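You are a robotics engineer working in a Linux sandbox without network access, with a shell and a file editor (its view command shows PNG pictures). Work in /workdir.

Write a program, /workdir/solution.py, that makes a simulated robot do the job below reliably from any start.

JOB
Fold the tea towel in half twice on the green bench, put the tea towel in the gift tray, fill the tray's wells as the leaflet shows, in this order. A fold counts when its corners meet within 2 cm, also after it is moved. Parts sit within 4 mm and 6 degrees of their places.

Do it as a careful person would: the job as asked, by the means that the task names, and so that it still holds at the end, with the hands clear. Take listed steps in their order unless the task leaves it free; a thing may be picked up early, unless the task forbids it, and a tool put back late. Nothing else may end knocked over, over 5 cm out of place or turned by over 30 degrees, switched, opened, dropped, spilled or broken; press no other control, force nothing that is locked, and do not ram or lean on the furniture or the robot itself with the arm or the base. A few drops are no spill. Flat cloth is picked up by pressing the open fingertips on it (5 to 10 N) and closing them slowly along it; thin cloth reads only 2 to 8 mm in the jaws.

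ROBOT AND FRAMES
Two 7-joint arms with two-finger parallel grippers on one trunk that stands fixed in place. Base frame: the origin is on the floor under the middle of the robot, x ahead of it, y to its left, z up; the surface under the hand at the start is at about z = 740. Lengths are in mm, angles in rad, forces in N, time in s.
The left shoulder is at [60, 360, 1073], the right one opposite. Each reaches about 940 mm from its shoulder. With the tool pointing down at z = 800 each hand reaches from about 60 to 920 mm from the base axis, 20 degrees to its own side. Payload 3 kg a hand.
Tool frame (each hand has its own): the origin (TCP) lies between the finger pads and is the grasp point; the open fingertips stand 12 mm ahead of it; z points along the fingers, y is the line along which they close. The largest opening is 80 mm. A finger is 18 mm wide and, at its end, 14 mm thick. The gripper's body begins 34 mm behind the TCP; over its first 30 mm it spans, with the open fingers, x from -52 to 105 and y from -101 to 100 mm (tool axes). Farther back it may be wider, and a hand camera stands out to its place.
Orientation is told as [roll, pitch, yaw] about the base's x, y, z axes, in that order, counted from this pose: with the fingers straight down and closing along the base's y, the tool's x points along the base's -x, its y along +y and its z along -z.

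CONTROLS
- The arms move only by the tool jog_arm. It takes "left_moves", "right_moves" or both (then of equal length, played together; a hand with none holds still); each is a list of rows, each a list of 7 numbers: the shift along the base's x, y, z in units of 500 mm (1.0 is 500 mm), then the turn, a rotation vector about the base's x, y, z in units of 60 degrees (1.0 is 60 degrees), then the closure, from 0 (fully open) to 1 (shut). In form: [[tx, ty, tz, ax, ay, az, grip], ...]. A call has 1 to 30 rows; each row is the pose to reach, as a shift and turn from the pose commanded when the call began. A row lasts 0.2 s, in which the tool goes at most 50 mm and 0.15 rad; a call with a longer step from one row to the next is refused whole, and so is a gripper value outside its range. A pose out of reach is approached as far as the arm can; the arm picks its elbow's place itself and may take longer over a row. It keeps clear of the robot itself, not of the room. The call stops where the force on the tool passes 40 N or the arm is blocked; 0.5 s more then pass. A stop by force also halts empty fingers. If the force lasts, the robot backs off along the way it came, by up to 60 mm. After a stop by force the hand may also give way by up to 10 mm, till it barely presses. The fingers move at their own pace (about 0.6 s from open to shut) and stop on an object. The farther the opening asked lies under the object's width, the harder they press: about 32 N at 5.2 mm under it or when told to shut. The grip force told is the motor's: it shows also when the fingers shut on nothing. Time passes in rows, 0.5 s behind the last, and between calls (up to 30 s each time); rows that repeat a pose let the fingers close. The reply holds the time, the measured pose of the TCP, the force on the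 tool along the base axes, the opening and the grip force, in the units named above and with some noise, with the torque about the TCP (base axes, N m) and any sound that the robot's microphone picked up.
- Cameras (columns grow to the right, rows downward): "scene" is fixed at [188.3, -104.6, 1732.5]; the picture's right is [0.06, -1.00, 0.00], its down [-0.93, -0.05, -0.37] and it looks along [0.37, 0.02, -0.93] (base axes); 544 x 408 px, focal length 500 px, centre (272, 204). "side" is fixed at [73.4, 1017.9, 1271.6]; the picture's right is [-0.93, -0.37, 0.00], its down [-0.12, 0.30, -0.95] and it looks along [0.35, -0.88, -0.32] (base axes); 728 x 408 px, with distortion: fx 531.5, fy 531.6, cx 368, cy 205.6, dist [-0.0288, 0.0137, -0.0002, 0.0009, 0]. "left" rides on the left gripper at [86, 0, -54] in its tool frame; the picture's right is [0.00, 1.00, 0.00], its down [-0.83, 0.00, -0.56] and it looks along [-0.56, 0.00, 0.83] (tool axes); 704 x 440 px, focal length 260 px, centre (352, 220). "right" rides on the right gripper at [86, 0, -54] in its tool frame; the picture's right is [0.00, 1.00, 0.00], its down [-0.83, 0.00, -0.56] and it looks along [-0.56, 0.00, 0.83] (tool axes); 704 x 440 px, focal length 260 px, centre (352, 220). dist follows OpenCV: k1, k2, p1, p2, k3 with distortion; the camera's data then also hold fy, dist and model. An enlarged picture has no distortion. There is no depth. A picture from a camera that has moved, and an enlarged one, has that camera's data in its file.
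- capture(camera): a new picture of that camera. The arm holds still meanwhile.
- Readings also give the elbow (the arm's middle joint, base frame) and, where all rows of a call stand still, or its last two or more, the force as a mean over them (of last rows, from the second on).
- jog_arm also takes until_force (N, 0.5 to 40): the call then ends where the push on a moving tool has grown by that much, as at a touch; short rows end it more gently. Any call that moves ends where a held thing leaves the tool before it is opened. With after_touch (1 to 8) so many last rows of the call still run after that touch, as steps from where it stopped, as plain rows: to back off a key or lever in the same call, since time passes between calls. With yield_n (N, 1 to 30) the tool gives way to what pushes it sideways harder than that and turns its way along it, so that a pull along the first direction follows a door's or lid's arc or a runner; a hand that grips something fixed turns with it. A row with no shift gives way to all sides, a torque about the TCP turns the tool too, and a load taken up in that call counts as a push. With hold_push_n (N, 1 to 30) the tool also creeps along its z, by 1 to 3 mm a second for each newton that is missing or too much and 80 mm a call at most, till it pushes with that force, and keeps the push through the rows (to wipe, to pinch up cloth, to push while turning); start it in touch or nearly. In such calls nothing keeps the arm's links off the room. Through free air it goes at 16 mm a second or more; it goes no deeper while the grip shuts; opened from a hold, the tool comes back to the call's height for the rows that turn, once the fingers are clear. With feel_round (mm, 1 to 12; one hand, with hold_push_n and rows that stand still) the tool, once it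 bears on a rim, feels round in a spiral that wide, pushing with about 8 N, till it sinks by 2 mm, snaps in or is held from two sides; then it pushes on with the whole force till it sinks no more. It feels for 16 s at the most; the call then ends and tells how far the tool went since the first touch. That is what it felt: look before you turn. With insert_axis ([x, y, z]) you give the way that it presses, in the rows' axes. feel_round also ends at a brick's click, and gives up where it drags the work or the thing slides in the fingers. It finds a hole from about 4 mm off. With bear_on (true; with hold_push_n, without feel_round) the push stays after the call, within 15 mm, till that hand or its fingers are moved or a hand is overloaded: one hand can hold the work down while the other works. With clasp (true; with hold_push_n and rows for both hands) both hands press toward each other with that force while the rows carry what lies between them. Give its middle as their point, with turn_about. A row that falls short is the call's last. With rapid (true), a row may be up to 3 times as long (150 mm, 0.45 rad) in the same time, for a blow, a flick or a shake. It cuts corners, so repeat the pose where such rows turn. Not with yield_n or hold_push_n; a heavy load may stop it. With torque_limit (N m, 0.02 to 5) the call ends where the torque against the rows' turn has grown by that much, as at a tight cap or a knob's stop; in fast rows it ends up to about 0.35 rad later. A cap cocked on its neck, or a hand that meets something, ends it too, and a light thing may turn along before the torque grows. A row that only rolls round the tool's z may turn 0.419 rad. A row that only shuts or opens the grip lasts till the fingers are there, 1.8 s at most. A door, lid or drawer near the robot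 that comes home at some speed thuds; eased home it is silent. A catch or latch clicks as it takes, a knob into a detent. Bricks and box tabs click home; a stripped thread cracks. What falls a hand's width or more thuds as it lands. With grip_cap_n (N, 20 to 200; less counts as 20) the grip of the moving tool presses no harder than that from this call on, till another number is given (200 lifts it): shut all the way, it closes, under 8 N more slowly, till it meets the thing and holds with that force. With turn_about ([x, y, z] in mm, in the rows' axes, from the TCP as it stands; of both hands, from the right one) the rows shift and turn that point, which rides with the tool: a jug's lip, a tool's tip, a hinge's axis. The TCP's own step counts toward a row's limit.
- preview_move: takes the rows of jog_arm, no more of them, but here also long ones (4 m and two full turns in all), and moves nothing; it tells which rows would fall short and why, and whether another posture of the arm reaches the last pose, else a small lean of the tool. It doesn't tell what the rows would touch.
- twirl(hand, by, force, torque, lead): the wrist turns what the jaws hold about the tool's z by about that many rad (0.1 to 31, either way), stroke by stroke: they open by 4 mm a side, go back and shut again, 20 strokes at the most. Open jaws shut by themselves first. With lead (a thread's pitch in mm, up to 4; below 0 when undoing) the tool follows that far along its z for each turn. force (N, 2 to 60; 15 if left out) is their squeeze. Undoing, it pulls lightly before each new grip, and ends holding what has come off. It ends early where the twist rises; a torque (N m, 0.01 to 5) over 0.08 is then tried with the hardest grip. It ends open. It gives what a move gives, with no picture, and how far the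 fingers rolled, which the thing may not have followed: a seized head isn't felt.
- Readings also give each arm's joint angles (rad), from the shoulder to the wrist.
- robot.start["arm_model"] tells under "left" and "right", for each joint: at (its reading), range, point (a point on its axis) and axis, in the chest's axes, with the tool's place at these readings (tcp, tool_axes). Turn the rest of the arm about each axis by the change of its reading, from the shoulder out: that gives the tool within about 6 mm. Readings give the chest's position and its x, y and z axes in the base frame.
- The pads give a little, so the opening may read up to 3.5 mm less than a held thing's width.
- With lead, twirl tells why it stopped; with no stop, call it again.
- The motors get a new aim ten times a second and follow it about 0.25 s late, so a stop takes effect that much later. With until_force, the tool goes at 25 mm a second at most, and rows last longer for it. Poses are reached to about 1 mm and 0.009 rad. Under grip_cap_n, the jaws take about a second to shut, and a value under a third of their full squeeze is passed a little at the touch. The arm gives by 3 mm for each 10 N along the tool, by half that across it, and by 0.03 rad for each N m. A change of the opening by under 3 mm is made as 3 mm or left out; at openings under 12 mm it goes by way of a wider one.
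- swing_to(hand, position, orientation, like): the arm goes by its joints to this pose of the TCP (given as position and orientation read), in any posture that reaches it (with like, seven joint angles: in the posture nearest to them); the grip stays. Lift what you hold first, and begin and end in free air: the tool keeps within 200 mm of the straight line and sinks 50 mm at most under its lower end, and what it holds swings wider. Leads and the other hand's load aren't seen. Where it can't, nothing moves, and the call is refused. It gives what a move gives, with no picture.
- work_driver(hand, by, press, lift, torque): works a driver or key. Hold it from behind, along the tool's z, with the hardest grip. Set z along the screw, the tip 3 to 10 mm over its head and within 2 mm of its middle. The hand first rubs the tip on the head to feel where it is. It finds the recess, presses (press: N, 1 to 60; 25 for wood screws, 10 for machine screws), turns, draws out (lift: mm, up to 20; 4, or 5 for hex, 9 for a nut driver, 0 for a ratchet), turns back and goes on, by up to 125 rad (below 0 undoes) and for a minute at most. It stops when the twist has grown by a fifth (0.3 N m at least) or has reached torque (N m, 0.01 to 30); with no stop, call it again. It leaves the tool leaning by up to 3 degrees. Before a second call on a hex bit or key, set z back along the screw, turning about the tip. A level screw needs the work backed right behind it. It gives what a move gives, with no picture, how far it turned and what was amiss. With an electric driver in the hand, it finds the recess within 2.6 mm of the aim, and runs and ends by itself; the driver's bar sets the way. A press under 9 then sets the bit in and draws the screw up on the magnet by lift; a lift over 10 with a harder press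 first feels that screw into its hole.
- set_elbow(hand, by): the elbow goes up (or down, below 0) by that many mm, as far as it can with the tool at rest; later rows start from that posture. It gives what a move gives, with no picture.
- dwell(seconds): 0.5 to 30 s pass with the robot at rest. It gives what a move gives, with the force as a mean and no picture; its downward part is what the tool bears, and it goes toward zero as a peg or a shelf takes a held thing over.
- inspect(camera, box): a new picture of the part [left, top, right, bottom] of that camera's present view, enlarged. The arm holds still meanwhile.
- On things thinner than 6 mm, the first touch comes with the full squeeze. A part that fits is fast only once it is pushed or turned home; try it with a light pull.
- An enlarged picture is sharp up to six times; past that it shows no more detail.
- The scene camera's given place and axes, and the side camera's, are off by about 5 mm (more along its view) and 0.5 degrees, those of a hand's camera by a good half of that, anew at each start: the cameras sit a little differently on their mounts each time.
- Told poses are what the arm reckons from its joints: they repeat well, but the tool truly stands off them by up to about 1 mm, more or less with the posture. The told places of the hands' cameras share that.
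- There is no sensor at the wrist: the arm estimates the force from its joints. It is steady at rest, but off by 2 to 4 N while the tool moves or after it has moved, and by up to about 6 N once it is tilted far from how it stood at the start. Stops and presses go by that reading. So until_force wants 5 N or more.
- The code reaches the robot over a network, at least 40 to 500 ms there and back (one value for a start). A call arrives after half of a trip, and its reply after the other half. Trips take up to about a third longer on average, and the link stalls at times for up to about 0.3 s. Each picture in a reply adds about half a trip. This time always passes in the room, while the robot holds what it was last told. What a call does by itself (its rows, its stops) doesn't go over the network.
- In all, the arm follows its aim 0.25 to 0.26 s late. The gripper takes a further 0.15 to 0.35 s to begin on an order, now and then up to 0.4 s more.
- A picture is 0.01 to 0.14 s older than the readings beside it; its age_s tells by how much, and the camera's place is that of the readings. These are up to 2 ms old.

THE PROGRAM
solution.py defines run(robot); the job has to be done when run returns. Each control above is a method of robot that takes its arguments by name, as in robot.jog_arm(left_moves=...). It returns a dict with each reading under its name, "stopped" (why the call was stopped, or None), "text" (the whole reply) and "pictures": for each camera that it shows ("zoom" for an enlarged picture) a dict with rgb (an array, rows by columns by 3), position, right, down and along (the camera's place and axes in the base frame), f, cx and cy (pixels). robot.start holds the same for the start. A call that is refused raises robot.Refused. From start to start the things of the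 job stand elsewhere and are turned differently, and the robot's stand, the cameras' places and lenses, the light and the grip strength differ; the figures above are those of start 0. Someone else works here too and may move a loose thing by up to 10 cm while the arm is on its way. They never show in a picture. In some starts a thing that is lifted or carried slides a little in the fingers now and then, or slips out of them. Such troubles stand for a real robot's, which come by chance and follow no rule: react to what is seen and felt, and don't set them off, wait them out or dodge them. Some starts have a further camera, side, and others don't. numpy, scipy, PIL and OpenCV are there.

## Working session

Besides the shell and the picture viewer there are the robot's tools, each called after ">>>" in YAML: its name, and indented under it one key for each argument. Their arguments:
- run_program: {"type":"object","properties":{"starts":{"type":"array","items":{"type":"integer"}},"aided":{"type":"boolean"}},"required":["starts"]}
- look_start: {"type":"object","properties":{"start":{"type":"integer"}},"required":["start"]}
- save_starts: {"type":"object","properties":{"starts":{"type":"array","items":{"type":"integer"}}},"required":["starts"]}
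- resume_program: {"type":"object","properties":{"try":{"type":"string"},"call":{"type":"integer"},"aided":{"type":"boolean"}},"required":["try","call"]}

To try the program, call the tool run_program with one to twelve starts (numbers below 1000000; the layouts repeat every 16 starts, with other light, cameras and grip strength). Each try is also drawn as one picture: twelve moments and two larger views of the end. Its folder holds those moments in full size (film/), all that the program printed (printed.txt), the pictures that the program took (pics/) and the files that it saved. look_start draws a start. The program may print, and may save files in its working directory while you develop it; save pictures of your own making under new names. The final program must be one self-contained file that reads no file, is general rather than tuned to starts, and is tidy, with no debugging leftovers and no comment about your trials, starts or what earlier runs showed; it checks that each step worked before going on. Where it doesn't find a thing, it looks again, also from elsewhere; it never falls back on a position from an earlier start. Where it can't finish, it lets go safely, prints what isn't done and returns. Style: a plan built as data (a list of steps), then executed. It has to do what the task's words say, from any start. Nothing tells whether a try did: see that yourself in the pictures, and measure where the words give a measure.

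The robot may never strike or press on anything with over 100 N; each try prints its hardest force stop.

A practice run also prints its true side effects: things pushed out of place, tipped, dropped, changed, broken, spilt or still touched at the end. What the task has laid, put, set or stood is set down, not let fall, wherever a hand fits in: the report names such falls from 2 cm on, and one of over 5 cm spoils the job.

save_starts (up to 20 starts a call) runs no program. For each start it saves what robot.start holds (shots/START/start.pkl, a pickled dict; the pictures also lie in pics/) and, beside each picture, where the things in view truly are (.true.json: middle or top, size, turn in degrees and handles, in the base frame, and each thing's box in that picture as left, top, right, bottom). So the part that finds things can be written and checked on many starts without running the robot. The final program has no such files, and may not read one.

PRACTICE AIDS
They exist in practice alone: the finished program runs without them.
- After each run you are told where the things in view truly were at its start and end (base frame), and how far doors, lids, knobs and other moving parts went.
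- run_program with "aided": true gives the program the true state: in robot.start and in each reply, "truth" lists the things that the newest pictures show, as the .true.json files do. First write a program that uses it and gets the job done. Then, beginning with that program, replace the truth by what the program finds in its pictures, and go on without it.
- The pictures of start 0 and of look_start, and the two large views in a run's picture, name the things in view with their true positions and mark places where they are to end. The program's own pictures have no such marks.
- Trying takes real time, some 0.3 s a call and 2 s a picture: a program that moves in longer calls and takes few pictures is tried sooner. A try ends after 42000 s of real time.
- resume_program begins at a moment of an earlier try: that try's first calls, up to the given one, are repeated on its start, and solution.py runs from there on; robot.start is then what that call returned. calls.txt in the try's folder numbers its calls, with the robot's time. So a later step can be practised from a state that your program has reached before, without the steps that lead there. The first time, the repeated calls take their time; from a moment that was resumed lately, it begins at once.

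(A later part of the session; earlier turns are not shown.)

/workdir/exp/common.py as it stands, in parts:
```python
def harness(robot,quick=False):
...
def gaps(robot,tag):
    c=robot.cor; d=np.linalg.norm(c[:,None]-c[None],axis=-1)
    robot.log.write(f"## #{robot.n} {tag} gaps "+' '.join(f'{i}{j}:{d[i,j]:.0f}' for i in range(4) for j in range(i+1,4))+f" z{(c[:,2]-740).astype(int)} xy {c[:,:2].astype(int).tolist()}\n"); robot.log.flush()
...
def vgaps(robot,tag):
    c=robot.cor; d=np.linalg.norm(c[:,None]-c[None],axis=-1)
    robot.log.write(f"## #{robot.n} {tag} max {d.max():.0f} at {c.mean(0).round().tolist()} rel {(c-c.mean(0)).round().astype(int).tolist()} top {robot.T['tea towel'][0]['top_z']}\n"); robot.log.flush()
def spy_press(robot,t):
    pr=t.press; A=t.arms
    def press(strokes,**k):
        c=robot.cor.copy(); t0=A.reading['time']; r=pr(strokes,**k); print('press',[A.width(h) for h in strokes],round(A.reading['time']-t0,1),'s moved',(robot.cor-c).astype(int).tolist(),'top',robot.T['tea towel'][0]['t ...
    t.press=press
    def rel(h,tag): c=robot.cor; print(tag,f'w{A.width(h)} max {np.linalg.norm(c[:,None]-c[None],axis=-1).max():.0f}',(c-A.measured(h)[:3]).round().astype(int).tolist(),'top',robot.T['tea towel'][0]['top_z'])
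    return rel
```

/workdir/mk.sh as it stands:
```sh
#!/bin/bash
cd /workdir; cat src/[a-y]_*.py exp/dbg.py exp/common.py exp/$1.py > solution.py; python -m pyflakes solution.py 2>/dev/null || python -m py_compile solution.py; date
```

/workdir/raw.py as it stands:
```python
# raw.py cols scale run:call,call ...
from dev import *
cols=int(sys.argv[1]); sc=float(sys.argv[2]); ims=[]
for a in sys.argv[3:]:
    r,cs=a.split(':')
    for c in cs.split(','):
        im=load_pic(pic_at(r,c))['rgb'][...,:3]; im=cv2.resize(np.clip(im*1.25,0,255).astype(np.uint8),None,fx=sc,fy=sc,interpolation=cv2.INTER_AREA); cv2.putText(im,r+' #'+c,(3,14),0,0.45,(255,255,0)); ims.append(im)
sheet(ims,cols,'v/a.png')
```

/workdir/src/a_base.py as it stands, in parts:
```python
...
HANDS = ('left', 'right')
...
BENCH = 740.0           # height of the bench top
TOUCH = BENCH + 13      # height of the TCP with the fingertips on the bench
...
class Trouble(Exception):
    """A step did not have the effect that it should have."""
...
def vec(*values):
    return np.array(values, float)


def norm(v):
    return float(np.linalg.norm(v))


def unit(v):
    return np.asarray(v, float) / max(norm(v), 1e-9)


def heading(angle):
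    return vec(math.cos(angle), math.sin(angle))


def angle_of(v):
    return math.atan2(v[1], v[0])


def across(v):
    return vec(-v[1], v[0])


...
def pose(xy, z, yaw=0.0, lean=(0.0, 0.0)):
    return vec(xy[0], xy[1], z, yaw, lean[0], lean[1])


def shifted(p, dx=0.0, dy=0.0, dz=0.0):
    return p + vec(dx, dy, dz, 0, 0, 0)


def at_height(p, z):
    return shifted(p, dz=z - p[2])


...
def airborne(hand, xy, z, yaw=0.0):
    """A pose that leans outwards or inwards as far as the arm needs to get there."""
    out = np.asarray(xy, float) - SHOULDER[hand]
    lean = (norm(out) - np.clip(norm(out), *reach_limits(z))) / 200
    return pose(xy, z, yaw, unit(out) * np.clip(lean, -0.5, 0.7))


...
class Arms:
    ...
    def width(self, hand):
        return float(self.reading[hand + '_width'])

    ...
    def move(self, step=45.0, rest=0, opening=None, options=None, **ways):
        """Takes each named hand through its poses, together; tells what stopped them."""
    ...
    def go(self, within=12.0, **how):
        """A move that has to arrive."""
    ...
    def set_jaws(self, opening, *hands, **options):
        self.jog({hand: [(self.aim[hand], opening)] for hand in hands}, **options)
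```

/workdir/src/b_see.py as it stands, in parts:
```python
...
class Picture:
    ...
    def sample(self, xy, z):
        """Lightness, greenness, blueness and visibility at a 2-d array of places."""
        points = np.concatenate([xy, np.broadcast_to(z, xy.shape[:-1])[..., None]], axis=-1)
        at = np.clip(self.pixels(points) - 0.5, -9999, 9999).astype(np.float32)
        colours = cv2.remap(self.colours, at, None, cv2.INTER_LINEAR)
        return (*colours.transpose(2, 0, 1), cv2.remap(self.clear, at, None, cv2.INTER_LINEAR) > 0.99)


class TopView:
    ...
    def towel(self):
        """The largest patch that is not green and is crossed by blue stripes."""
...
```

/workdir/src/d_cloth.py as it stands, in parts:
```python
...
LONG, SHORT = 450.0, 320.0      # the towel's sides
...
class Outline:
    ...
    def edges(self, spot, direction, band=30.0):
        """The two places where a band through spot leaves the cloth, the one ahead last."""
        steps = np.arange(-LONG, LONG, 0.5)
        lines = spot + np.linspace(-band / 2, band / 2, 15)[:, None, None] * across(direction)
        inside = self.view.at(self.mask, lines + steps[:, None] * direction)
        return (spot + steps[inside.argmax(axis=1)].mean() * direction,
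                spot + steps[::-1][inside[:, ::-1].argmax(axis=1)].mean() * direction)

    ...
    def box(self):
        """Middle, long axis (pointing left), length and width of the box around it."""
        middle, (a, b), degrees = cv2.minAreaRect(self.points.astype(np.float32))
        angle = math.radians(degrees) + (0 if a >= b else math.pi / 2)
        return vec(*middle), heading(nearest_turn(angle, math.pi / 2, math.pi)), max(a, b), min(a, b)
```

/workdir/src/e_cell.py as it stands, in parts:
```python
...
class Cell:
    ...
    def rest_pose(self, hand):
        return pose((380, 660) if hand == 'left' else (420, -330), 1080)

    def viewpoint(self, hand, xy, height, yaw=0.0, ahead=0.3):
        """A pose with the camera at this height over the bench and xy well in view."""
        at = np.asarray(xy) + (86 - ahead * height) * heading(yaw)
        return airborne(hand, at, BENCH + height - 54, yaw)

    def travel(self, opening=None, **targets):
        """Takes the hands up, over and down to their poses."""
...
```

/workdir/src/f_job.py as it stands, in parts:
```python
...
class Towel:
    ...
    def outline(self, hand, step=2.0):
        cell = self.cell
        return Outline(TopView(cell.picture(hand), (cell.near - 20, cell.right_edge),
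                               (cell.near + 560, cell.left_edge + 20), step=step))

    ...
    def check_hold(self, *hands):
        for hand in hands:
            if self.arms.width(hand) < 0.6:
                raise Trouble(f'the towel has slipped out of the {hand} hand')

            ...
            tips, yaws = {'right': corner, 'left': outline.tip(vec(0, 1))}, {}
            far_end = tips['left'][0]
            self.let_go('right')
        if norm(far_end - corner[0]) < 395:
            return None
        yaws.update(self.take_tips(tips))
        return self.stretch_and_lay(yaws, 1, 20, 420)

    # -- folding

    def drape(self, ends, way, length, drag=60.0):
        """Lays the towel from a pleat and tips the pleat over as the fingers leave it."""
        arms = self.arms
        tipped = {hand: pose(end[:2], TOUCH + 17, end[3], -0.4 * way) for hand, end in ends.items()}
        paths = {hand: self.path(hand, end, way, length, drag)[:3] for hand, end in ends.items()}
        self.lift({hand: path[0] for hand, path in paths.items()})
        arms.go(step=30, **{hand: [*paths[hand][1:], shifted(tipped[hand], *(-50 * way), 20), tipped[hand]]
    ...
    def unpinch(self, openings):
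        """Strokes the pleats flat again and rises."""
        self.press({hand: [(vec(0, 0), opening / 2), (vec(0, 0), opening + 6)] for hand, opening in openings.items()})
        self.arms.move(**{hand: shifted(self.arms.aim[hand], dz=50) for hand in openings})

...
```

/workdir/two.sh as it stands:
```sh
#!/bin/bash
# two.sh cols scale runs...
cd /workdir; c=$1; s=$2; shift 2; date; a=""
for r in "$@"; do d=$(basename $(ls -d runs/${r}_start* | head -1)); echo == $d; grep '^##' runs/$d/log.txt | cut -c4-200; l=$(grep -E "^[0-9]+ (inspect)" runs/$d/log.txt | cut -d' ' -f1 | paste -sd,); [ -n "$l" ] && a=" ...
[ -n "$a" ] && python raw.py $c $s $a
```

>>> run_program:
  starts: [22]
  aided: true

```text
start 22: the program ran to its end; ended at 113 s after 121 calls; force stops 0; side effects: none; picture: runs/047_start22/film.png
truly, at the start (base frame, mm): tea towel middle [489.0, 156.0, 758.0], its own corners [[401.0, 120.0, 741.0], [460.0, 44.0, 741.0], [519.0, 269.0, 741.0], [532.0, 320.0, 741.0]], 28% lying open; green bench top [695.0, -50.0, 740.0], turned 90.0 degrees; gift tray top [500.0, -293.0, 744.0], turned 90.0 degrees; copper cup middle [791.0, -47.0, 770.0], turned 67.0 degrees; copper cup middle [595.0, -81.0, 770.0], turned 21.0 degrees; tea tin middle [729.0, -365.0, 775.0], turned -179.0 degrees; pocket flask middle [743.0, -196.0, 820.0], turned 31.0 degrees; gift tray middle [500.0, -330.0, 757.0], turned -90.0 degrees
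truly, at the end (base frame, mm): tea towel middle [488.0, 156.0, 757.0], its own corners [[396.0, 121.0, 741.0], [459.0, 44.0, 741.0], [519.0, 269.0, 741.0], [532.0, 320.0, 741.0]], 28% lying open; green bench top [695.0, -50.0, 740.0], turned 90.0 degrees; gift tray top [500.0, -293.0, 744.0], turned 90.0 degrees; copper cup middle [791.0, -47.0, 770.0], turned 67.0 degrees; copper cup middle [595.0, -81.0, 770.0], turned 21.0 degrees; tea tin middle [729.0, -365.0, 775.0], turned -179.0 degrees; pocket flask middle [743.0, -196.0, 820.0], turned 31.0 degrees; gift leaflet middle [949.0, -79.0, 873.0], turned -87.0 degrees
[[40, 378, 1399], [140, -299, 1384]]
20 0.2 [600.  30.] hi (60, 100) lo (55, 100) [[358, 331, 1203], [260, -228, 1294]] []
20 0.2 [600. 160.] hi (50, 100) lo (40, 100) [[347, 455, 1196], [267, -176, 1245]] []
20 0.2 [550. 215.] hi (55, 100) lo (45, 100) [[312, 509, 1217], [251, -153, 1238]] []
20 0.2 [480. 215.] hi (90, 100) lo (65, 100) [[283, 522, 1248], [229, -156, 1263]] []
20 0.2 [480.  80.] hi (100, 100) lo (100, 100) [[333, 446, 1230], [230, -220, 1314]] []
20 0.3 [600.  30.] hi (100, 100) lo (100, 100) [[377, 373, 1151], [269, -239, 1293]] []
20 0.3 [600. 160.] hi (100, 100) lo (100, 100) [[354, 459, 1175], [282, -194, 1245]] []
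20 0.3 [550. 215.] hi (100, 100) lo (100, 100) [[319, 508, 1207], [265, -167, 1238]] []
20 0.3 [480. 215.] hi (100, 100) lo (100, 100) [[289, 524, 1238], [248, -170, 1261]] []
20 0.3 [480.  80.] hi (100, 100) lo (100, 100) [[338, 449, 1219], [253, -242, 1308]] []
0 0.3 [600.  30.] hi (70, 60) lo (90, 55) [[380, 338, 1135], [293, -262, 1280]] []
0 0.3 [600. 160.] hi (80, 55) lo (100, 65) [[365, 432, 1166], [302, -200, 1223]] []
0 0.3 [550. 215.] hi (100, 60) lo (100, 65) [[333, 489, 1197], [288, -172, 1212]] []
0 0.3 [480. 215.] hi (100, 75) lo (100, 60) [[307, 509, 1227], [272, -173, 1236]] []
0 0.3 [480.  80.] hi (100, 100) lo (100, 90) [[352, 429, 1203], [286, -260, 1287]] []
```

```bash
cd /workdir; cat > exp/g9.py <<'E'
W2,W4,IN=64,76,20
def run(robot):
    robot,cell,t,A,note,look,flat=harness(robot,True); rel=spy_press(robot,t)
    zoom=lambda:[robot.inspect(camera=h,box=[102,130,602,440]) for h in HANDS]
    def pair(c,a,sep,z,lean,tip=0.0):
        d=heading(a); return dict(left=pose(c+d*sep/2,z,a-math.pi,-d*lean+vec(tip,0)),right=pose(c-d*sep/2,z,a,d*lean+vec(tip,0)))
    def way(*ps): return {h:[p[h] for p in ps] for h in HANDS}
    def take(R,L,w,lean):
        c,a,sep=(R+L)/2,angle_of(L-R),norm(L-R)
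        cell.travel(opening=w,**pair(c,a+0.0,sep+160,950,lean)); A.go(rest=1,**way(pair(c,a,sep,820,lean),pair(c,a,sep,TOUCH+9,lean)))
        t.press({h:[(vec(0,0),w/2),(vec(0,0),0)] for h in HANDS},settle=4); zoom(); return c,a,norm(A.aim['left'][:2]-A.aim['right'][:2])
    A.opening['right']=80; o=look(say=False); m,ax,Ln,Wd=o.box(); d=-across(ax)
    sp=[o.edges(np.mean(o.edges(m+s*40*d,ax),axis=0),s*d)[1]-s*IN*d for s in (-1,1)]; print(sp,Ln,Wd)
    cell.travel(right=pose((420,-50),1000,0),left=pose((620,400),1000,-2.5))
    c,a,sep=take(*sp,W2,0.28); vgaps(robot,'pinched')
    end=vec(cell.near+90,110); H=math.pi/2
    at=lambda back,high,tip=0:pair(end+vec(back,0),H,sep,TOUCH+high,0.1,tip)
    A.go(step=30,rest=2,**way(pair(c-vec(0,50),a+0.2,sep,TOUCH+245,0.28))); vgaps(robot,'hang')
    A.go(step=40,rest=2,**way(at(275,245))); vgaps(robot,'turned')
    A.go(step=30,**way(at(225,195),at(112,95),at(50,37,0.4),at(0,17,0.4))); vgaps(robot,'laid')
    A.set_jaws(40,*HANDS); A.go(step=30,**way(at(-40,22,0.4),at(-50,90)))
    A.opening.update(left=80,right=80); cell.travel(**pair(end,H,400,1000,0))
    o=look(end+vec(110,0),say=False); m,ax,Ln,Wd=o.box(); vgaps(robot,f'fold2 {Ln:.0f} {Wd:.0f}'); robot.inspect(camera='right',box=[202,100,502,290]); A.move(right=shifted(A.aim['right'],dz=5)); vgaps(robot,'RESUME')
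    ax=ax*np.sign(ax[0]); d=across(ax)
    sp=[o.edges(o.edges(m+s*40*d,ax)[0]+48*ax,s*d)[1]-s*IN*d for s in (-1,1)]; print(sp)
    cell.travel(**pair(end+vec(50,0),H,400,1000,0))
    c,a,sep=take(*sp,W4,0.1); vgaps(robot,'pinched')
    end=vec(502-112+48,-293)
    A.go(step=30,rest=2,**way(pair(c+vec(90,0),a,sep,TOUCH+240,0.1))); vgaps(robot,'hang')
    A.go(step=40,rest=2,**way(at(170,240,0.2))); vgaps(robot,'over')
    A.go(step=30,**way(at(170,175,0.2),at(140,130,0.15),at(70,65,0.05),at(0,16))); vgaps(robot,'laid'); zoom()
    t.unpinch({h:W4-4 for h in HANDS}); vgaps(robot,'released'); A.opening.update(left=80,right=80)
    cell.travel(**pair(end+vec(0,200),H,400,1000,0)); cell.travel(left=cell.rest_pose('left'),right=cell.viewpoint('right',end,260)); robot.inspect(camera='right',box=[102,50,602,360]); vgaps(robot,'in tray')
E
./mk.sh g9
```

```text
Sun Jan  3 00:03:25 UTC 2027
```

>>> resume_program:
  try: "034_start22"
  call: 149
  aided: true

```text
start 22: the program crashed; ended at 367 s after 4 calls; force stops 0; side effects: none; picture: runs/048_start22/film.png
truly, at the start (base frame, mm): tea towel middle [489.0, 156.0, 758.0], its own corners [[401.0, 120.0, 741.0], [460.0, 44.0, 741.0], [519.0, 269.0, 741.0], [532.0, 320.0, 741.0]], 28% lying open; green bench top [695.0, -50.0, 740.0], turned 90.0 degrees; gift tray top [500.0, -293.0, 744.0], turned 90.0 degrees; copper cup middle [791.0, -47.0, 770.0], turned 67.0 degrees; copper cup middle [595.0, -81.0, 770.0], turned 21.0 degrees; tea tin middle [729.0, -365.0, 775.0], turned -179.0 degrees; pocket flask middle [743.0, -196.0, 820.0], turned 31.0 degrees; gift tray middle [500.0, -330.0, 757.0], turned -90.0 degrees
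truly, at the end (base frame, mm): tea towel middle [533.0, 280.0, 743.0], its own corners [[605.0, 53.0, 741.0], [608.0, 55.0, 745.0], [610.0, 507.0, 742.0], [604.0, 507.0, 741.0]], 51% lying open; green bench top [695.0, -50.0, 740.0], turned 90.0 degrees; gift tray top [500.0, -293.0, 744.0], turned 90.0 degrees; copper cup middle [791.0, -47.0, 770.0], turned 67.0 degrees; copper cup middle [595.0, -81.0, 770.0], turned 21.0 degrees; tea tin middle [729.0, -365.0, 775.0], turned -179.0 degrees; pocket flask middle [743.0, -196.0, 820.0], turned 31.0 degrees
Traceback (most recent call last):
  File "solution.py", line 1088, in run
    c,a,sep=take(*sp,W2,0.28); vgaps(robot,'pinched')
            ~~~~^^^^^^^^^^^^^
  File "solution.py", line 1083, in take
    cell.travel(opening=w,**pair(c,a+0.0,sep+160,950,lean)); A.go(rest=1,**way(pair(c,a,sep,820,lean),pair(c,a,sep,TOUCH+9,lean)))
    ~~~~~~~~~~~^^^^^^^^^^^^^^^^^^^^^^^^^^^^^^^^^^^^^^^^^^^^
  File "solution.py", line 545, in travel
    self.arms.go(rest=1, opening=opening, **ways)
    ~~~~~~~~~~~~^^^^^^^^^^^^^^^^^^^^^^^^^^^^^^^^^
  File "solution.py", line 185, in go
    raise Trouble(f'the {hand} hand stayed {miss:.0f} mm short: {stopped}')
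<run_path>.Trouble: the left hand stayed 50 mm short: None
```

```bash
cd /workdir; ./two.sh 3 0.7 048; grep -E "REACH|stopped" runs/048*/log.txt | cut -c1-330
```

```text
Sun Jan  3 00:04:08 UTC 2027
== 048_start22
#2 [([474. , 281.3]), ([596.1, 279.7])] 465.0852966308594 166.31695556640625
4 jog_arm take>travel t=367  | l [673 285 999] F[0 1 -0] w64.1 | r [398 243 1000] F[-2 -2 -1] w63.6 REACH left hand out of reach, approached as far as the arm can: row 9 (row 9: the arm would meet the other arm; short by 7.0 mm and 0.035 rad) right hand out of reach, approached as far as the arm can: row 
```

```bash
cd /workdir; python - <<'E'
s=open('src/f_job.py').read()
i=s.index("    # -- folding")
s=s[:i].rstrip()+"\n"
open('src/f_job.py','w').write(s)
open('src/g_fold.py','w').write('''

class Pair(namedtuple('Pair', 'middle angle span lean')):
    """Both hands on a line that runs from the right to the left one, cameras outwards, leaning apart."""

    @classmethod
    def through(cls, right, left, lean):
        return cls((right + left) / 2, angle_of(left - right), norm(left - right), lean)

    @property
    def ahead(self):
        return -across(heading(self.angle))

    def poses(self, high, ahead=0.0, tip=0.0):
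        """The hands this high over the bench, shifted and with the fingers tipped across their line."""
        poses = {}
        for hand, side in zip(HANDS, (1, -1)):
            out = side * heading(self.angle)
            xy = self.middle + ahead * self.ahead + out * self.span / 2
            p = airborne(hand, xy, TOUCH + high, self.angle - (math.pi if hand == 'left' else 0))
            for wish, way in (self.lean, -out), (tip, self.ahead):
                if wish:
                    p[4:] += max(0.0, wish - p[4:] @ way) * way
            poses[hand] = p
        return poses


class Folder:
    """Lifted by both ends of its middle line, the towel hangs in halves; so it is laid down again."""

    def __init__(self, towel):
        self.towel, self.cell, self.arms = towel, towel.cell, towel.arms
        cell = self.cell
        self.first_fold = vec(max(cell.near + 60, 385), max(cell.left_edge - 525, 160))
        self.second_fold = vec(max(cell.near + 70, 400), max(cell.left_edge - 580, 70))

    def follow(self, *stations, **how):
        self.arms.go(**{hand: [station[hand] for station in stations] for hand in HANDS}, **how)

    def come_down(self, pair, opening):
        """From apart to where the hands all but touch the cloth."""
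        wide = pair._replace(angle=max(pair.angle, 0.9), span=max(pair.span, 220))
        self.cell.travel(opening=opening, **wide.poses(200))
        self.follow(pair.poses(100), pair.poses(8), rest=1)

    def part(self):
        """The hands rise and go apart."""
        self.arms.opening.update(left=80.0, right=80.0)
        middle = (self.arms.aim['left'][:2] + self.arms.aim['right'][:2]) / 2
        self.cell.travel(**Pair(vec(max(middle[0], 450), max(middle[1], 0)), math.pi / 2, 420, 0).poses(230))

    def pleat(self, opening):
        self.towel.press({hand: [(vec(0, 0), opening / 2), (vec(0, 0), 0)] for hand in HANDS}, settle=4)

    def unpleat(self, opening):
        """Strokes the pleats flat again and rises."""
        self.towel.press({hand: [(vec(0, 0), opening / 2), (vec(0, 0), opening)] for hand in HANDS})
        self.arms.move(**{hand: shifted(self.arms.aim[hand], dz=60) for hand in HANDS})

    def hems(self, hand):
        """How far the towel reaches to either side of a hand that stands on one of its ends."""
        here = self.arms.aim[hand]
        ahead, aside = np.arange(35.0, 65.0), np.arange(70.0, 185.0, 0.5)
        picture, reaches = self.cell.picture(hand), []
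        for side in across(heading(here[3])), -across(heading(here[3])):
            xy = here[:2] + ahead[:, None, None] * heading(here[3]) + aside[:, None] * side
            _, green, _, seen = picture.sample(xy, BENCH + 1.5)
            reaches.append(np.median(aside[np.argmax(seen & (green > 0.105), axis=1)]))
        return np.array(reaches)

    def drape(self, start, end, length):
        """Lifts the pleats, lays the halves towards the robot and tips the pleats over."""
        self.follow(start.poses(length + 20), end.poses(length + 20, length + 50), step=35, rest=2, within=25)
        self.towel.check_hold(*HANDS)
        self.follow(end.poses(length - 30, length), end.poses(length / 2 - 18, length / 2),
                    end.poses(37, 50, 0.4), end.poses(17, 0, 0.4), step=30)
        self.towel.check_hold(*HANDS)
        self.arms.set_jaws(40, *HANDS)
        self.follow(end.poses(22, -40, 0.4), end.poses(90, -50), step=30, within=40)
        self.part()

    def fold_lengthwise(self, outline, inset=20):
        middle, axis, length, _ = outline.box()
        spots = []
        for out in -axis, axis:
            centre = np.mean(outline.edges(middle + out * (length / 2 - 45), across(axis)), axis=0)
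            spots.append(outline.edges(centre, out)[1] - inset * out)
        pair = Pair.through(*spots, 0)
        self.come_down(pair, 40)
        before = {hand: self.hems(hand) for hand in HANDS}
        self.pleat(40)
        drawn = np.array([before[hand] - self.hems(hand) for hand in HANDS])
        print(before, drawn)
        if drawn.min() < 8 or drawn.max() > 27 or np.ptp(drawn, axis=1).max() > 9:
            self.unpleat(46)
            raise Trouble('the pleats for the first fold are lopsided')
        self.drape(pair, Pair(self.first_fold, 1.75, pair.span, 0), SHORT / 2)

    def fold_across(self, outline, inset=20, opening=64):
        middle, axis, _, _ = outline.box()
        spots = [outline.edges(np.mean(outline.edges(middle + 40 * out, axis), axis=0), out)[1] - inset * out
                 for out in (across(axis), -across(axis))]
        pair = Pair.through(*spots, 0.27)
        self.come_down(pair, opening)
        self.pleat(opening)
        self.drape(pair, Pair(self.second_fold, math.pi / 2, pair.span, 0.1), LONG / 2)

    def put_in_tray(self, outline, tray, inset=20, opening=76):
        middle, axis, _, _ = outline.box()
        axis = axis * math.copysign(1, axis[0])
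        spots = [outline.edges(outline.edges(middle + 40 * out, axis)[0] + 48 * axis, out)[1] - inset * out
                 for out in (-across(axis), across(axis))]
        pair = Pair.through(*spots, 0.1)
        self.come_down(pair, opening)
        self.pleat(opening)
        end = Pair(tray.compartment - 66 * tray.along, angle_of(across(tray.along)), pair.span, 0.1)
        self.follow(pair.poses(240, 90), end.poses(240, 170, 0.2), step=35, rest=2, within=25)
        self.towel.check_hold(*HANDS)
        self.follow(end.poses(175, 170, 0.2), end.poses(130, 140, 0.15), end.poses(65, 70), end.poses(16), step=30)
        self.unpleat(opening - 4)
        self.part()
''')
E
cat >> exp/common.py <<'E'
def spy_fold(robot,t):
    F=Folder(t); spy_press(robot,t); fo=F.follow; pl=F.pleat
    zoom=lambda:[robot.inspect(camera=h,box=[102,130,602,440]) for h in HANDS]
    def follow(*a,**k):
        fo(*a,**k)
        if t.arms.opening['left']==0: vgaps(robot,f"  held {[t.arms.width(h) for h in HANDS]} z{t.arms.aim['left'][2]:.0f}")
    def pleat(w):
        pl(w)
        if w>50: zoom()
    F.follow,F.pleat=follow,pleat
    return F
def true_tray(robot):
    tt=[x for x in robot.T['gift tray'] if 'top' in x][0]['top']
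    return namedtuple('T','compartment along')(vec(*tt[:2]),vec(1,0))
E
cat > exp/g9.py <<'E'
def run(robot):
    robot,cell,t,A,note,look,flat=harness(robot,True); F=spy_fold(robot,t); A.opening.update(left=80,right=80)
    for inset in (20,28,14):
        o=look()
        try: F.fold_lengthwise(o,inset); break
        except Trouble as e: print(e)
    o=look(F.first_fold+vec(80,0),False); gaps(robot,f'fold1 {np.round(o.box()[2:])}'); A.move(right=shifted(A.aim['right'],dz=5)); gaps(robot,'RESUME')
    F.fold_across(o)
    o=look(F.second_fold+vec(110,0),False); vgaps(robot,f'fold2 {np.round(o.box()[2:])}'); robot.inspect(camera='right',box=[202,100,502,290]); A.move(right=shifted(A.aim['right'],dz=5)); vgaps(robot,'RESUME')
    T=true_tray(robot); F.put_in_tray(o,T)
    cell.travel(left=cell.rest_pose('left'),right=cell.viewpoint('right',T.compartment,300,ahead=0.5)); robot.inspect(camera='right',box=[152,80,552,330]); vgaps(robot,'in tray')
E
./mk.sh g9
```

```text
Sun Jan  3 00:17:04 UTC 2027
```

>>> resume_program:
  try: "030_start22"
  call: 124
  aided: true

```text
start 22: the program ran to its end; ended at 427 s after 54 calls; force stops 0; side effects: none; picture: runs/049_start22/film.png
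truly, at the start (base frame, mm): tea towel middle [489.0, 156.0, 758.0], its own corners [[401.0, 120.0, 741.0], [460.0, 44.0, 741.0], [519.0, 269.0, 741.0], [532.0, 320.0, 741.0]], 28% lying open; green bench top [695.0, -50.0, 740.0], turned 90.0 degrees; gift tray top [500.0, -293.0, 744.0], turned 90.0 degrees; copper cup middle [791.0, -47.0, 770.0], turned 67.0 degrees; copper cup middle [595.0, -81.0, 770.0], turned 21.0 degrees; tea tin middle [729.0, -365.0, 775.0], turned -179.0 degrees; pocket flask middle [743.0, -196.0, 820.0], turned 31.0 degrees; gift tray middle [500.0, -330.0, 757.0], turned -90.0 degrees
truly, at the end (base frame, mm): tea towel middle [487.0, -315.0, 757.0], its own corners [[607.0, -358.0, 758.0], [567.0, -227.0, 748.0], [571.0, -209.0, 748.0], [591.0, -339.0, 745.0]], 23% lying open; green bench top [695.0, -50.0, 740.0], turned 90.0 degrees; gift tray top [500.0, -293.0, 744.0], turned 90.0 degrees; copper cup middle [791.0, -47.0, 770.0], turned 67.0 degrees; copper cup middle [595.0, -81.0, 770.0], turned 21.0 degrees; tea tin middle [729.0, -365.0, 775.0], turned -179.0 degrees; pocket flask middle [743.0, -196.0, 820.0], turned 31.0 degrees; gift tray middle [500.0, -330.0, 757.0], turned -90.0 degrees
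```

```bash
cd /workdir; ./two.sh 3 0.7 049; grep -E "REACH|stopped" runs/049*/log.txt | cut -c1-330
```

```text
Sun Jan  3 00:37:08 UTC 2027
== 049_start22
   look #2 box 461 324 area 101 open 0.97 near -1 far 2 R 2 L 1 skew 10 z[7 0 0 0]
#7 press [0.6, 2.2] 8.0 s moved [[18, -4, -1], [-16, -8, 0], [-1, -1, 0], [3, 0, 0]] top 757.0
#9 {'left': ([149.5, 150. ]), 'right': ([164.5, 160.5])} [[ 2.5  3. ] [12.5 11.5]]
#10 press [45.9, 45.6] 2.6 s moved [[-14, 3, -1], [20, 9, 0], [-11, 6, 0], [-17, -9, 0]] top 750.0
#11 the pleats for the first fold are lopsided
   look #13 box 458 326 area 102 open 0.98 near 6 far -2 R 3 L -3 skew 4 z[6 0 0 0]
#18 press [2.5, 2.5] 8.4 s moved [[16, -3, -1], [-19, -2, 0], [-18, 1, 0], [18, 8, 0]] top 757.0
#20 {'left': ([151.5, 151.5]), 'right': ([165. , 162.5])} [[15.  15. ] [15.  15.5]]
#21   held [2.5, 2.5] z933 max 454 at [594.0, 198.0, 774.0] rel [[29, -225, -2], [53, -220, 0], [-36, 224, 0], [-45, 222, 2]] top 934.0
#22   held [2.5, 2.5] z770 max 455 at [534.0, 188.0, 742.0] rel [[38, -224, -1], [43, -222, 3], [-37, 224, 0], [-44, 222, -1]] top 772.0
#27 fold1 [467. 165.] gaps 01:7 02:454 03:454 12:453 13:453 23:7 z[1 5 2 1] xy [[572, -37], [577, -35], [497, 411], [490, 410]]
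#28 RESUME gaps 01:7 02:454 03:454 12:453 13:453 23:7 z[1 5 2 1] xy [[572, -37], [577, -35], [497, 411], [490, 410]]
#31 press [10.4, 3.1] 5.1 s moved [[-5, 25, 0], [-6, 26, 0], [12, -24, 0], [11, -24, 1]] top 764.0
#34   held [9.8, 3.1] z998 max 123 at [672.0, 87.0, 762.0] rel [[12, -48, -21], [4, 55, 27], [-14, 50, 14], [-2, -58, -21]] top 1007.0
#35   held [2.8, 3.1] z770 max 147 at [611.0, 76.0, 741.0] rel [[28, -50, 0], [-13, 68, 1], [-26, 59, 0], [11, -77, 0]] top 777.0
#40 fold2 [261. 214.] max 148 at [610.0, 76.0, 741.0] rel [[29, -50, 0], [-15, 68, 1], [-26, 59, 0], [13, -77, 0]] top 775.0
#42 RESUME max 148 at [610.0, 76.0, 741.0] rel [[29, -50, 0], [-15, 68, 1], [-26, 59, 0], [13, -77, 0]] top 775.0
#45 press [5.0, 6.4] 7.7 s moved [[-29, -11, 0], [-59, 6, 5], [-30, 4, 0], [-24, -5, 0]] top 779.0
#48   held [4.8, 6.4] z993 max 162 at [619.0, -286.0, 834.0] rel [[10, -79, -10], [-3, 51, 26], [-5, 80, 17], [-3, -51, -32]] top 1015.0
#49   held [5.0, 6.4] z769 max 156 at [571.0, -281.0, 750.0] rel [[24, -76, 5], [-25, 61, -1], [-13, 75, 0], [14, -60, -5]] top 792.0
#50 press [72.0, 72.2] 7.0 s moved [[11, -1, 3], [21, -7, -1], [12, -3, -2], [6, 2, 0]] top 791.0
#54 in tray max 154 at [584.0, -283.0, 750.0] rel [[23, -75, 8], [-17, 56, -2], [-13, 74, -2], [7, -56, -5]] top 788.0
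```

View /workdir/v/a.png

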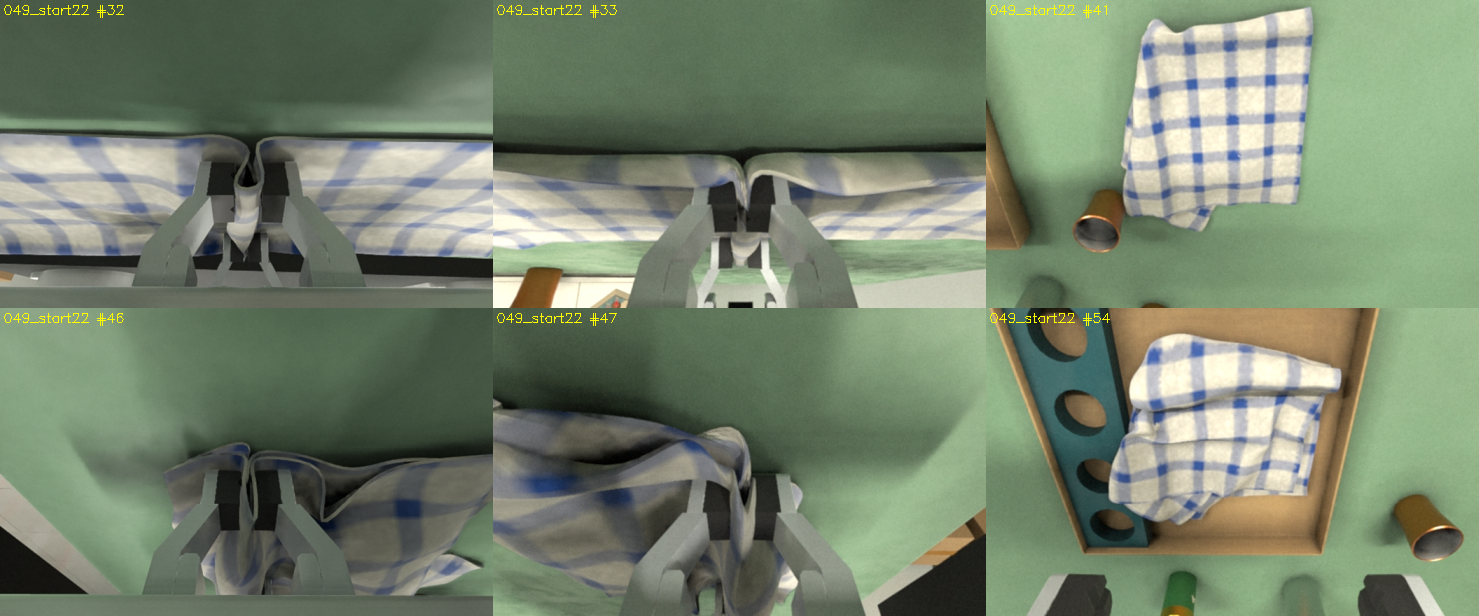

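```bash
cd /workdir; cat > exp/h2.py <<'E'
def run(robot):
    robot,cell,t,A,note,look,flat=harness(robot,True); H='left'
    cell.travel(right=cell.rest_pose('right'))
    for s,w,push,ins in ((0,80,7,20),(-56,80,7,20),(52,80,7,20),(-108,80,7,12),(100,80,5,20),(0,72,7,20),(-56,80,10,28),(52,80,7,12)):
        c=robot.cor[:,:2]; a=c[np.argsort(c[:,1])]; R,L=a[:2].mean(0),a[2:].mean(0); ax=unit(L-R); d=-across(ax); spot=(R+L)/2+s*ax-d*ins
        p=pose(spot,TOUCH+8,angle_of(d)-math.pi,-d*0.27); A.go(opening=w,rest=1,left=[at_height(p,max(830,A.aim[H][2])),shifted(p,dz=30),p]); c0=robot.cor.copy()
        t.press({H:[(vec(0,0),w/2),(vec(0,0),0)]},push=push,settle=4); w1=A.width(H); mv=((robot.cor-c0)[:,:2]@ax).round().tolist(); z=A.aim[H].copy()
        A.move(step=15,rest=2,left=shifted(z,dz=30)); w2=A.width(H); robot.inspect(camera=H,box=[232,190,472,380])
        A.move(step=15,left=shifted(z,dz=4)); t.press({H:[(vec(0,0),w/2),(vec(0,0),w)]},push=push); A.move(left=shifted(A.aim[H],dz=60))
        print(s,w,push,ins,'->',w1,w2,mv,'after',((robot.cor-c0)[:,:2]@ax).round().tolist(),robot.T['tea towel'][0]['top_z'])
E
./mk.sh h2
```

```text
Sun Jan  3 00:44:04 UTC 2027
```

>>> resume_program:
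  try: "049_start22"
  call: 152
  aided: true

```text
start 22: the program ran to its end; ended at 468 s after 58 calls; force stops 0; side effects: none; picture: runs/050_start22/film.png
truly, at the start (base frame, mm): tea towel middle [489.0, 156.0, 758.0], its own corners [[401.0, 120.0, 741.0], [460.0, 44.0, 741.0], [519.0, 269.0, 741.0], [532.0, 320.0, 741.0]], 28% lying open; green bench top [695.0, -50.0, 740.0], turned 90.0 degrees; gift tray top [500.0, -293.0, 744.0], turned 90.0 degrees; copper cup middle [791.0, -47.0, 770.0], turned 67.0 degrees; copper cup middle [595.0, -81.0, 770.0], turned 21.0 degrees; tea tin middle [729.0, -365.0, 775.0], turned -179.0 degrees; pocket flask middle [743.0, -196.0, 820.0], turned 31.0 degrees; gift tray middle [500.0, -330.0, 757.0], turned -90.0 degrees
truly, at the end (base frame, mm): tea towel middle [490.0, 176.0, 745.0], its own corners [[621.0, 8.0, 741.0], [617.0, 9.0, 745.0], [554.0, 375.0, 744.0], [543.0, 371.0, 742.0]], 47% lying open; green bench top [695.0, -50.0, 740.0], turned 90.0 degrees; gift tray top [500.0, -293.0, 744.0], turned 90.0 degrees; copper cup middle [791.0, -47.0, 770.0], turned 67.0 degrees; copper cup middle [595.0, -81.0, 770.0], turned 21.0 degrees; tea tin middle [729.0, -365.0, 775.0], turned -179.0 degrees; pocket flask middle [743.0, -196.0, 820.0], turned 31.0 degrees; gift tray middle [500.0, -330.0, 757.0], turned -90.0 degrees
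```

```bash
cd /workdir; ./two.sh 4 0.55 050; grep -E "REACH|stopped" runs/050*/log.txt | cut -c1-330
```

```text
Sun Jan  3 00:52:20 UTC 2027
== 050_start22
#9 0 80 7 20 -> 5.0 4.2 [43.0, 46.0, -39.0, -39.0] after [26.0, 36.0, -16.0, -16.0] 769.0
#16 -56 80 7 20 -> 4.5 4.5 [43.0, 45.0, -39.0, -38.0] after [-6.0, -3.0, -15.0, -14.0] 770.0
#23 52 80 7 20 -> 6.2 6.2 [-0.0, -0.0, -48.0, -47.0] after [5.0, 5.0, -3.0, -4.0] 771.0
#30 -108 80 7 12 -> 3.4 3.4 [37.0, 36.0, 0.0, 0.0] after [25.0, 0.0, 0.0, 0.0] 765.0
#37 100 80 5 20 -> 3.4 3.4 [0.0, 0.0, -50.0, -36.0] after [-2.0, -1.0, -0.0, -14.0] 762.0
#44 0 72 7 20 -> 1.4 1.4 [17.0, 21.0, -14.0, 0.0] after [10.0, 15.0, -13.0, 2.0] 771.0
#51 -56 80 10 28 -> 2.8 2.5 [38.0, 40.0, 5.0, 3.0] after [-16.0, -11.0, 5.0, 3.0] 769.0
#58 52 80 7 12 -> 1.1 1.1 [0.0, 0.0, -47.0, -27.0] after [0.0, 0.0, -5.0, -6.0] 769.0
```

View /workdir/v/a.png

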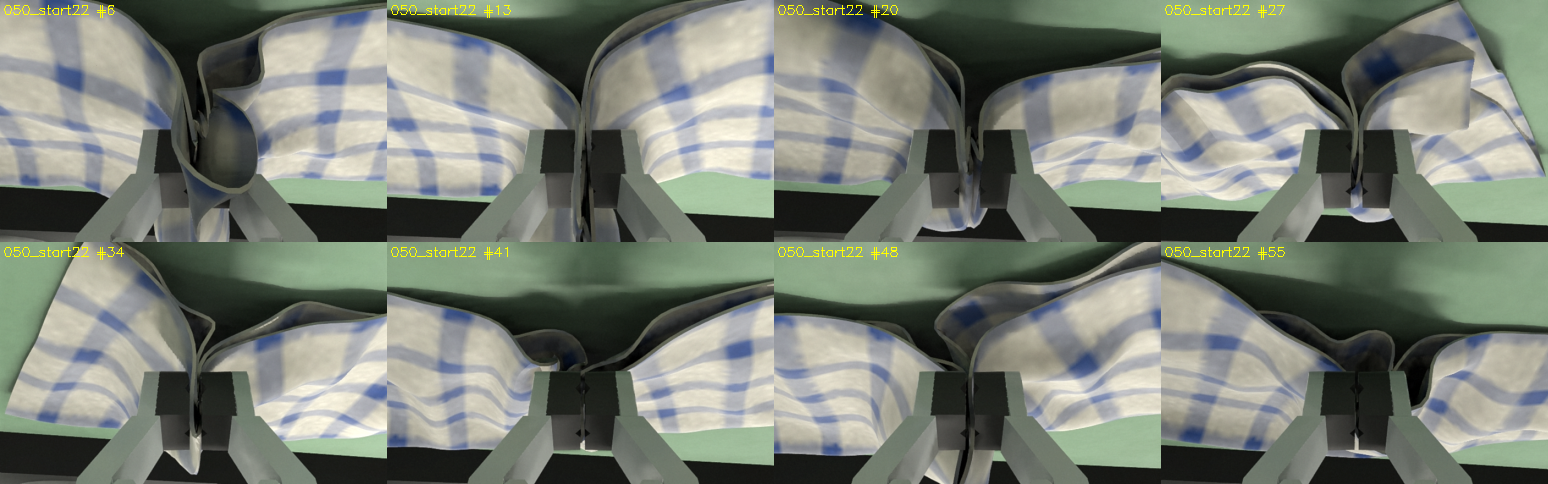

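```bash
cd /workdir; python - <<'E'
s=open('src/g_fold.py').read()
s=s.replace("def fold_across(self, outline, inset=20, opening=64)","def fold_across(self, outline, inset=20, opening=80)")
i=s.index("    def put_in_tray")
s=s[:i]+'''    def put_in_tray(self, outline, tray, inset=20, opening=70):
        middle, axis, _, _ = outline.box()
        axis = axis * math.copysign(1, axis[0])
        spots = [outline.edges(outline.edges(middle + 50 * out, axis)[0] + (opening / 2 - 3) * axis, out)[1] - inset * out
                 for out in (-across(axis), across(axis))]
        pair = Pair.through(*spots, 0.1)
        self.come_down(pair, opening)
        self.pleat(opening)
        end = Pair(tray.compartment - 85 * tray.along, angle_of(across(tray.along)), pair.span, 0.1)
        self.follow(pair.poses(270, 90), end.poses(270, 195, 0.2), step=35, rest=2, within=25)
        self.towel.check_hold(*HANDS)
        self.follow(end.poses(200, 195, 0.2), end.poses(150, 160, 0.15), end.poses(85, 90), end.poses(45, 35, 0.2),
                    end.poses(35, 0, 0.2), step=30)
        self.arms.set_jaws(40, *HANDS)
        self.follow(end.poses(65, -25, 0.2), end.poses(110, -30), step=30, within=40)
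        self.part()
'''
open('src/g_fold.py','w').write(s)
s=open('exp/g9.py').read()
i=s.index("    for inset"); j=s.index("    F.fold_across")
open('exp/h3.py','w').write(s[:i]+"    o=look(F.first_fold+vec(80,0),False)\n"+s[j:])
E
./mk.sh h3
```

```text
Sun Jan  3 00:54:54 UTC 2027
```

>>> resume_program:
  try: "049_start22"
  call: 152
  aided: true

```text
start 22: the program crashed; ended at 421 s after 26 calls; force stops 0; side effects: none; picture: runs/051_start22/film.png
truly, at the start (base frame, mm): tea towel middle [489.0, 156.0, 758.0], its own corners [[401.0, 120.0, 741.0], [460.0, 44.0, 741.0], [519.0, 269.0, 741.0], [532.0, 320.0, 741.0]], 28% lying open; green bench top [695.0, -50.0, 740.0], turned 90.0 degrees; gift tray top [500.0, -293.0, 744.0], turned 90.0 degrees; copper cup middle [791.0, -47.0, 770.0], turned 67.0 degrees; copper cup middle [595.0, -81.0, 770.0], turned 21.0 degrees; tea tin middle [729.0, -365.0, 775.0], turned -179.0 degrees; pocket flask middle [743.0, -196.0, 820.0], turned 31.0 degrees; gift tray middle [500.0, -330.0, 757.0], turned -90.0 degrees
truly, at the end (base frame, mm): tea towel middle [470.0, -296.0, 751.0], its own corners [[576.0, -219.0, 746.0], [576.0, -217.0, 748.0], [568.0, -232.0, 746.0], [576.0, -221.0, 745.0]], 24% lying open; green bench top [695.0, -50.0, 740.0], turned 90.0 degrees; gift tray top [500.0, -293.0, 744.0], turned 90.0 degrees; copper cup middle [791.0, -47.0, 770.0], turned 67.0 degrees; copper cup middle [595.0, -81.0, 770.0], turned 21.0 degrees; tea tin middle [729.0, -365.0, 775.0], turned -179.0 degrees; pocket flask middle [743.0, -196.0, 820.0], turned 31.0 degrees; gift tray middle [500.0, -330.0, 757.0], turned -90.0 degrees
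Traceback (most recent call last):
  File "solution.py", line 1152, in run
    T=true_tray(robot); F.put_in_tray(o,T)
                        ~~~~~~~~~~~~~^^^^^
  File "solution.py", line 884, in put_in_tray
    self.part()
    ~~~~~~~~~^^
  File "solution.py", line 811, in part
    self.cell.travel(**Pair(vec(max(middle[0], 450), max(middle[1], 0)), math.pi / 2, 420, 0).poses(230))
    ~~~~~~~~~~~~~~~~^^^^^^^^^^^^^^^^^^^^^^^^^^^^^^^^^^^^^^^^^^^^^^^^^^^^^^^^^^^^^^^^^^^^^^^^^^^^^^^^^^^^^
  File "solution.py", line 545, in travel
    self.arms.go(rest=1, opening=opening, **ways)
    ~~~~~~~~~~~~^^^^^^^^^^^^^^^^^^^^^^^^^^^^^^^^^
  File "solution.py", line 185, in go
    raise Trouble(f'the {hand} hand stayed {miss:.0f} mm short: {stopped}')
<run_path>.Trouble: the left hand stayed 450 mm short: None
```

```bash
cd /workdir; ./two.sh 3 0.7 051; grep -E "REACH|stopped" runs/051*/log.txt | cut -c1-330
```

```text
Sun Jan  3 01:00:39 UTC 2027
== 051_start22
#5 press [5.0, 4.5] 8.0 s moved [[-5, 36, 0], [-5, 36, 0], [12, -35, 0], [12, -35, 0]] top 776.0
#8   held [5.0, 4.2] z998 max 21 at [660.0, 138.0, 789.0] rel [[2, -1, -2], [12, 0, 0], [-8, 5, 3], [-6, -5, -1]] top 1017.0
#9   held [5.0, 4.2] z770 max 20 at [592.0, 144.0, 742.0] rel [[5, 0, 0], [6, 4, 2], [-14, 2, -2], [3, -8, -2]] top 787.0
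#14 fold2 [247. 171.] max 20 at [592.0, 144.0, 742.0] rel [[5, 0, 0], [6, 4, 2], [-13, 2, -2], [3, -8, -2]] top 761.0
#16 RESUME max 20 at [592.0, 144.0, 742.0] rel [[5, 0, 0], [6, 4, 2], [-13, 2, -2], [3, -8, -2]] top 761.0
#19 press [6.7, 7.6] 7.3 s moved [[-30, 2, 0], [-33, 1, 0], [-30, 4, 0], [-30, 5, 0]] top 778.0
#22   held [6.4, 7.0] z1023 max 21 at [618.0, -219.0, 846.0] rel [[3, -3, 0], [9, 5, 8], [-8, 1, -4], [-4, -3, -4]] top 1044.0
#23   held [6.4, 7.0] z788 max 17 at [574.0, -222.0, 746.0] rel [[2, 3, 0], [2, 5, 2], [-6, -10, 0], [2, 1, -1]] top 807.0
26 jog_arm put_in_tray>part>travel t=421  | l [385 -228 902] F[-1 -1 -0] w80.1 | r [384 -358 877] F[-2 -2 0] w80.1 REACH right hand out of reach, approached as far as the arm can: row 1 (row 1: joint 5, 6 at its end (1 is at the shoulder); short by 25.0 mm and 0.0 rad)
```

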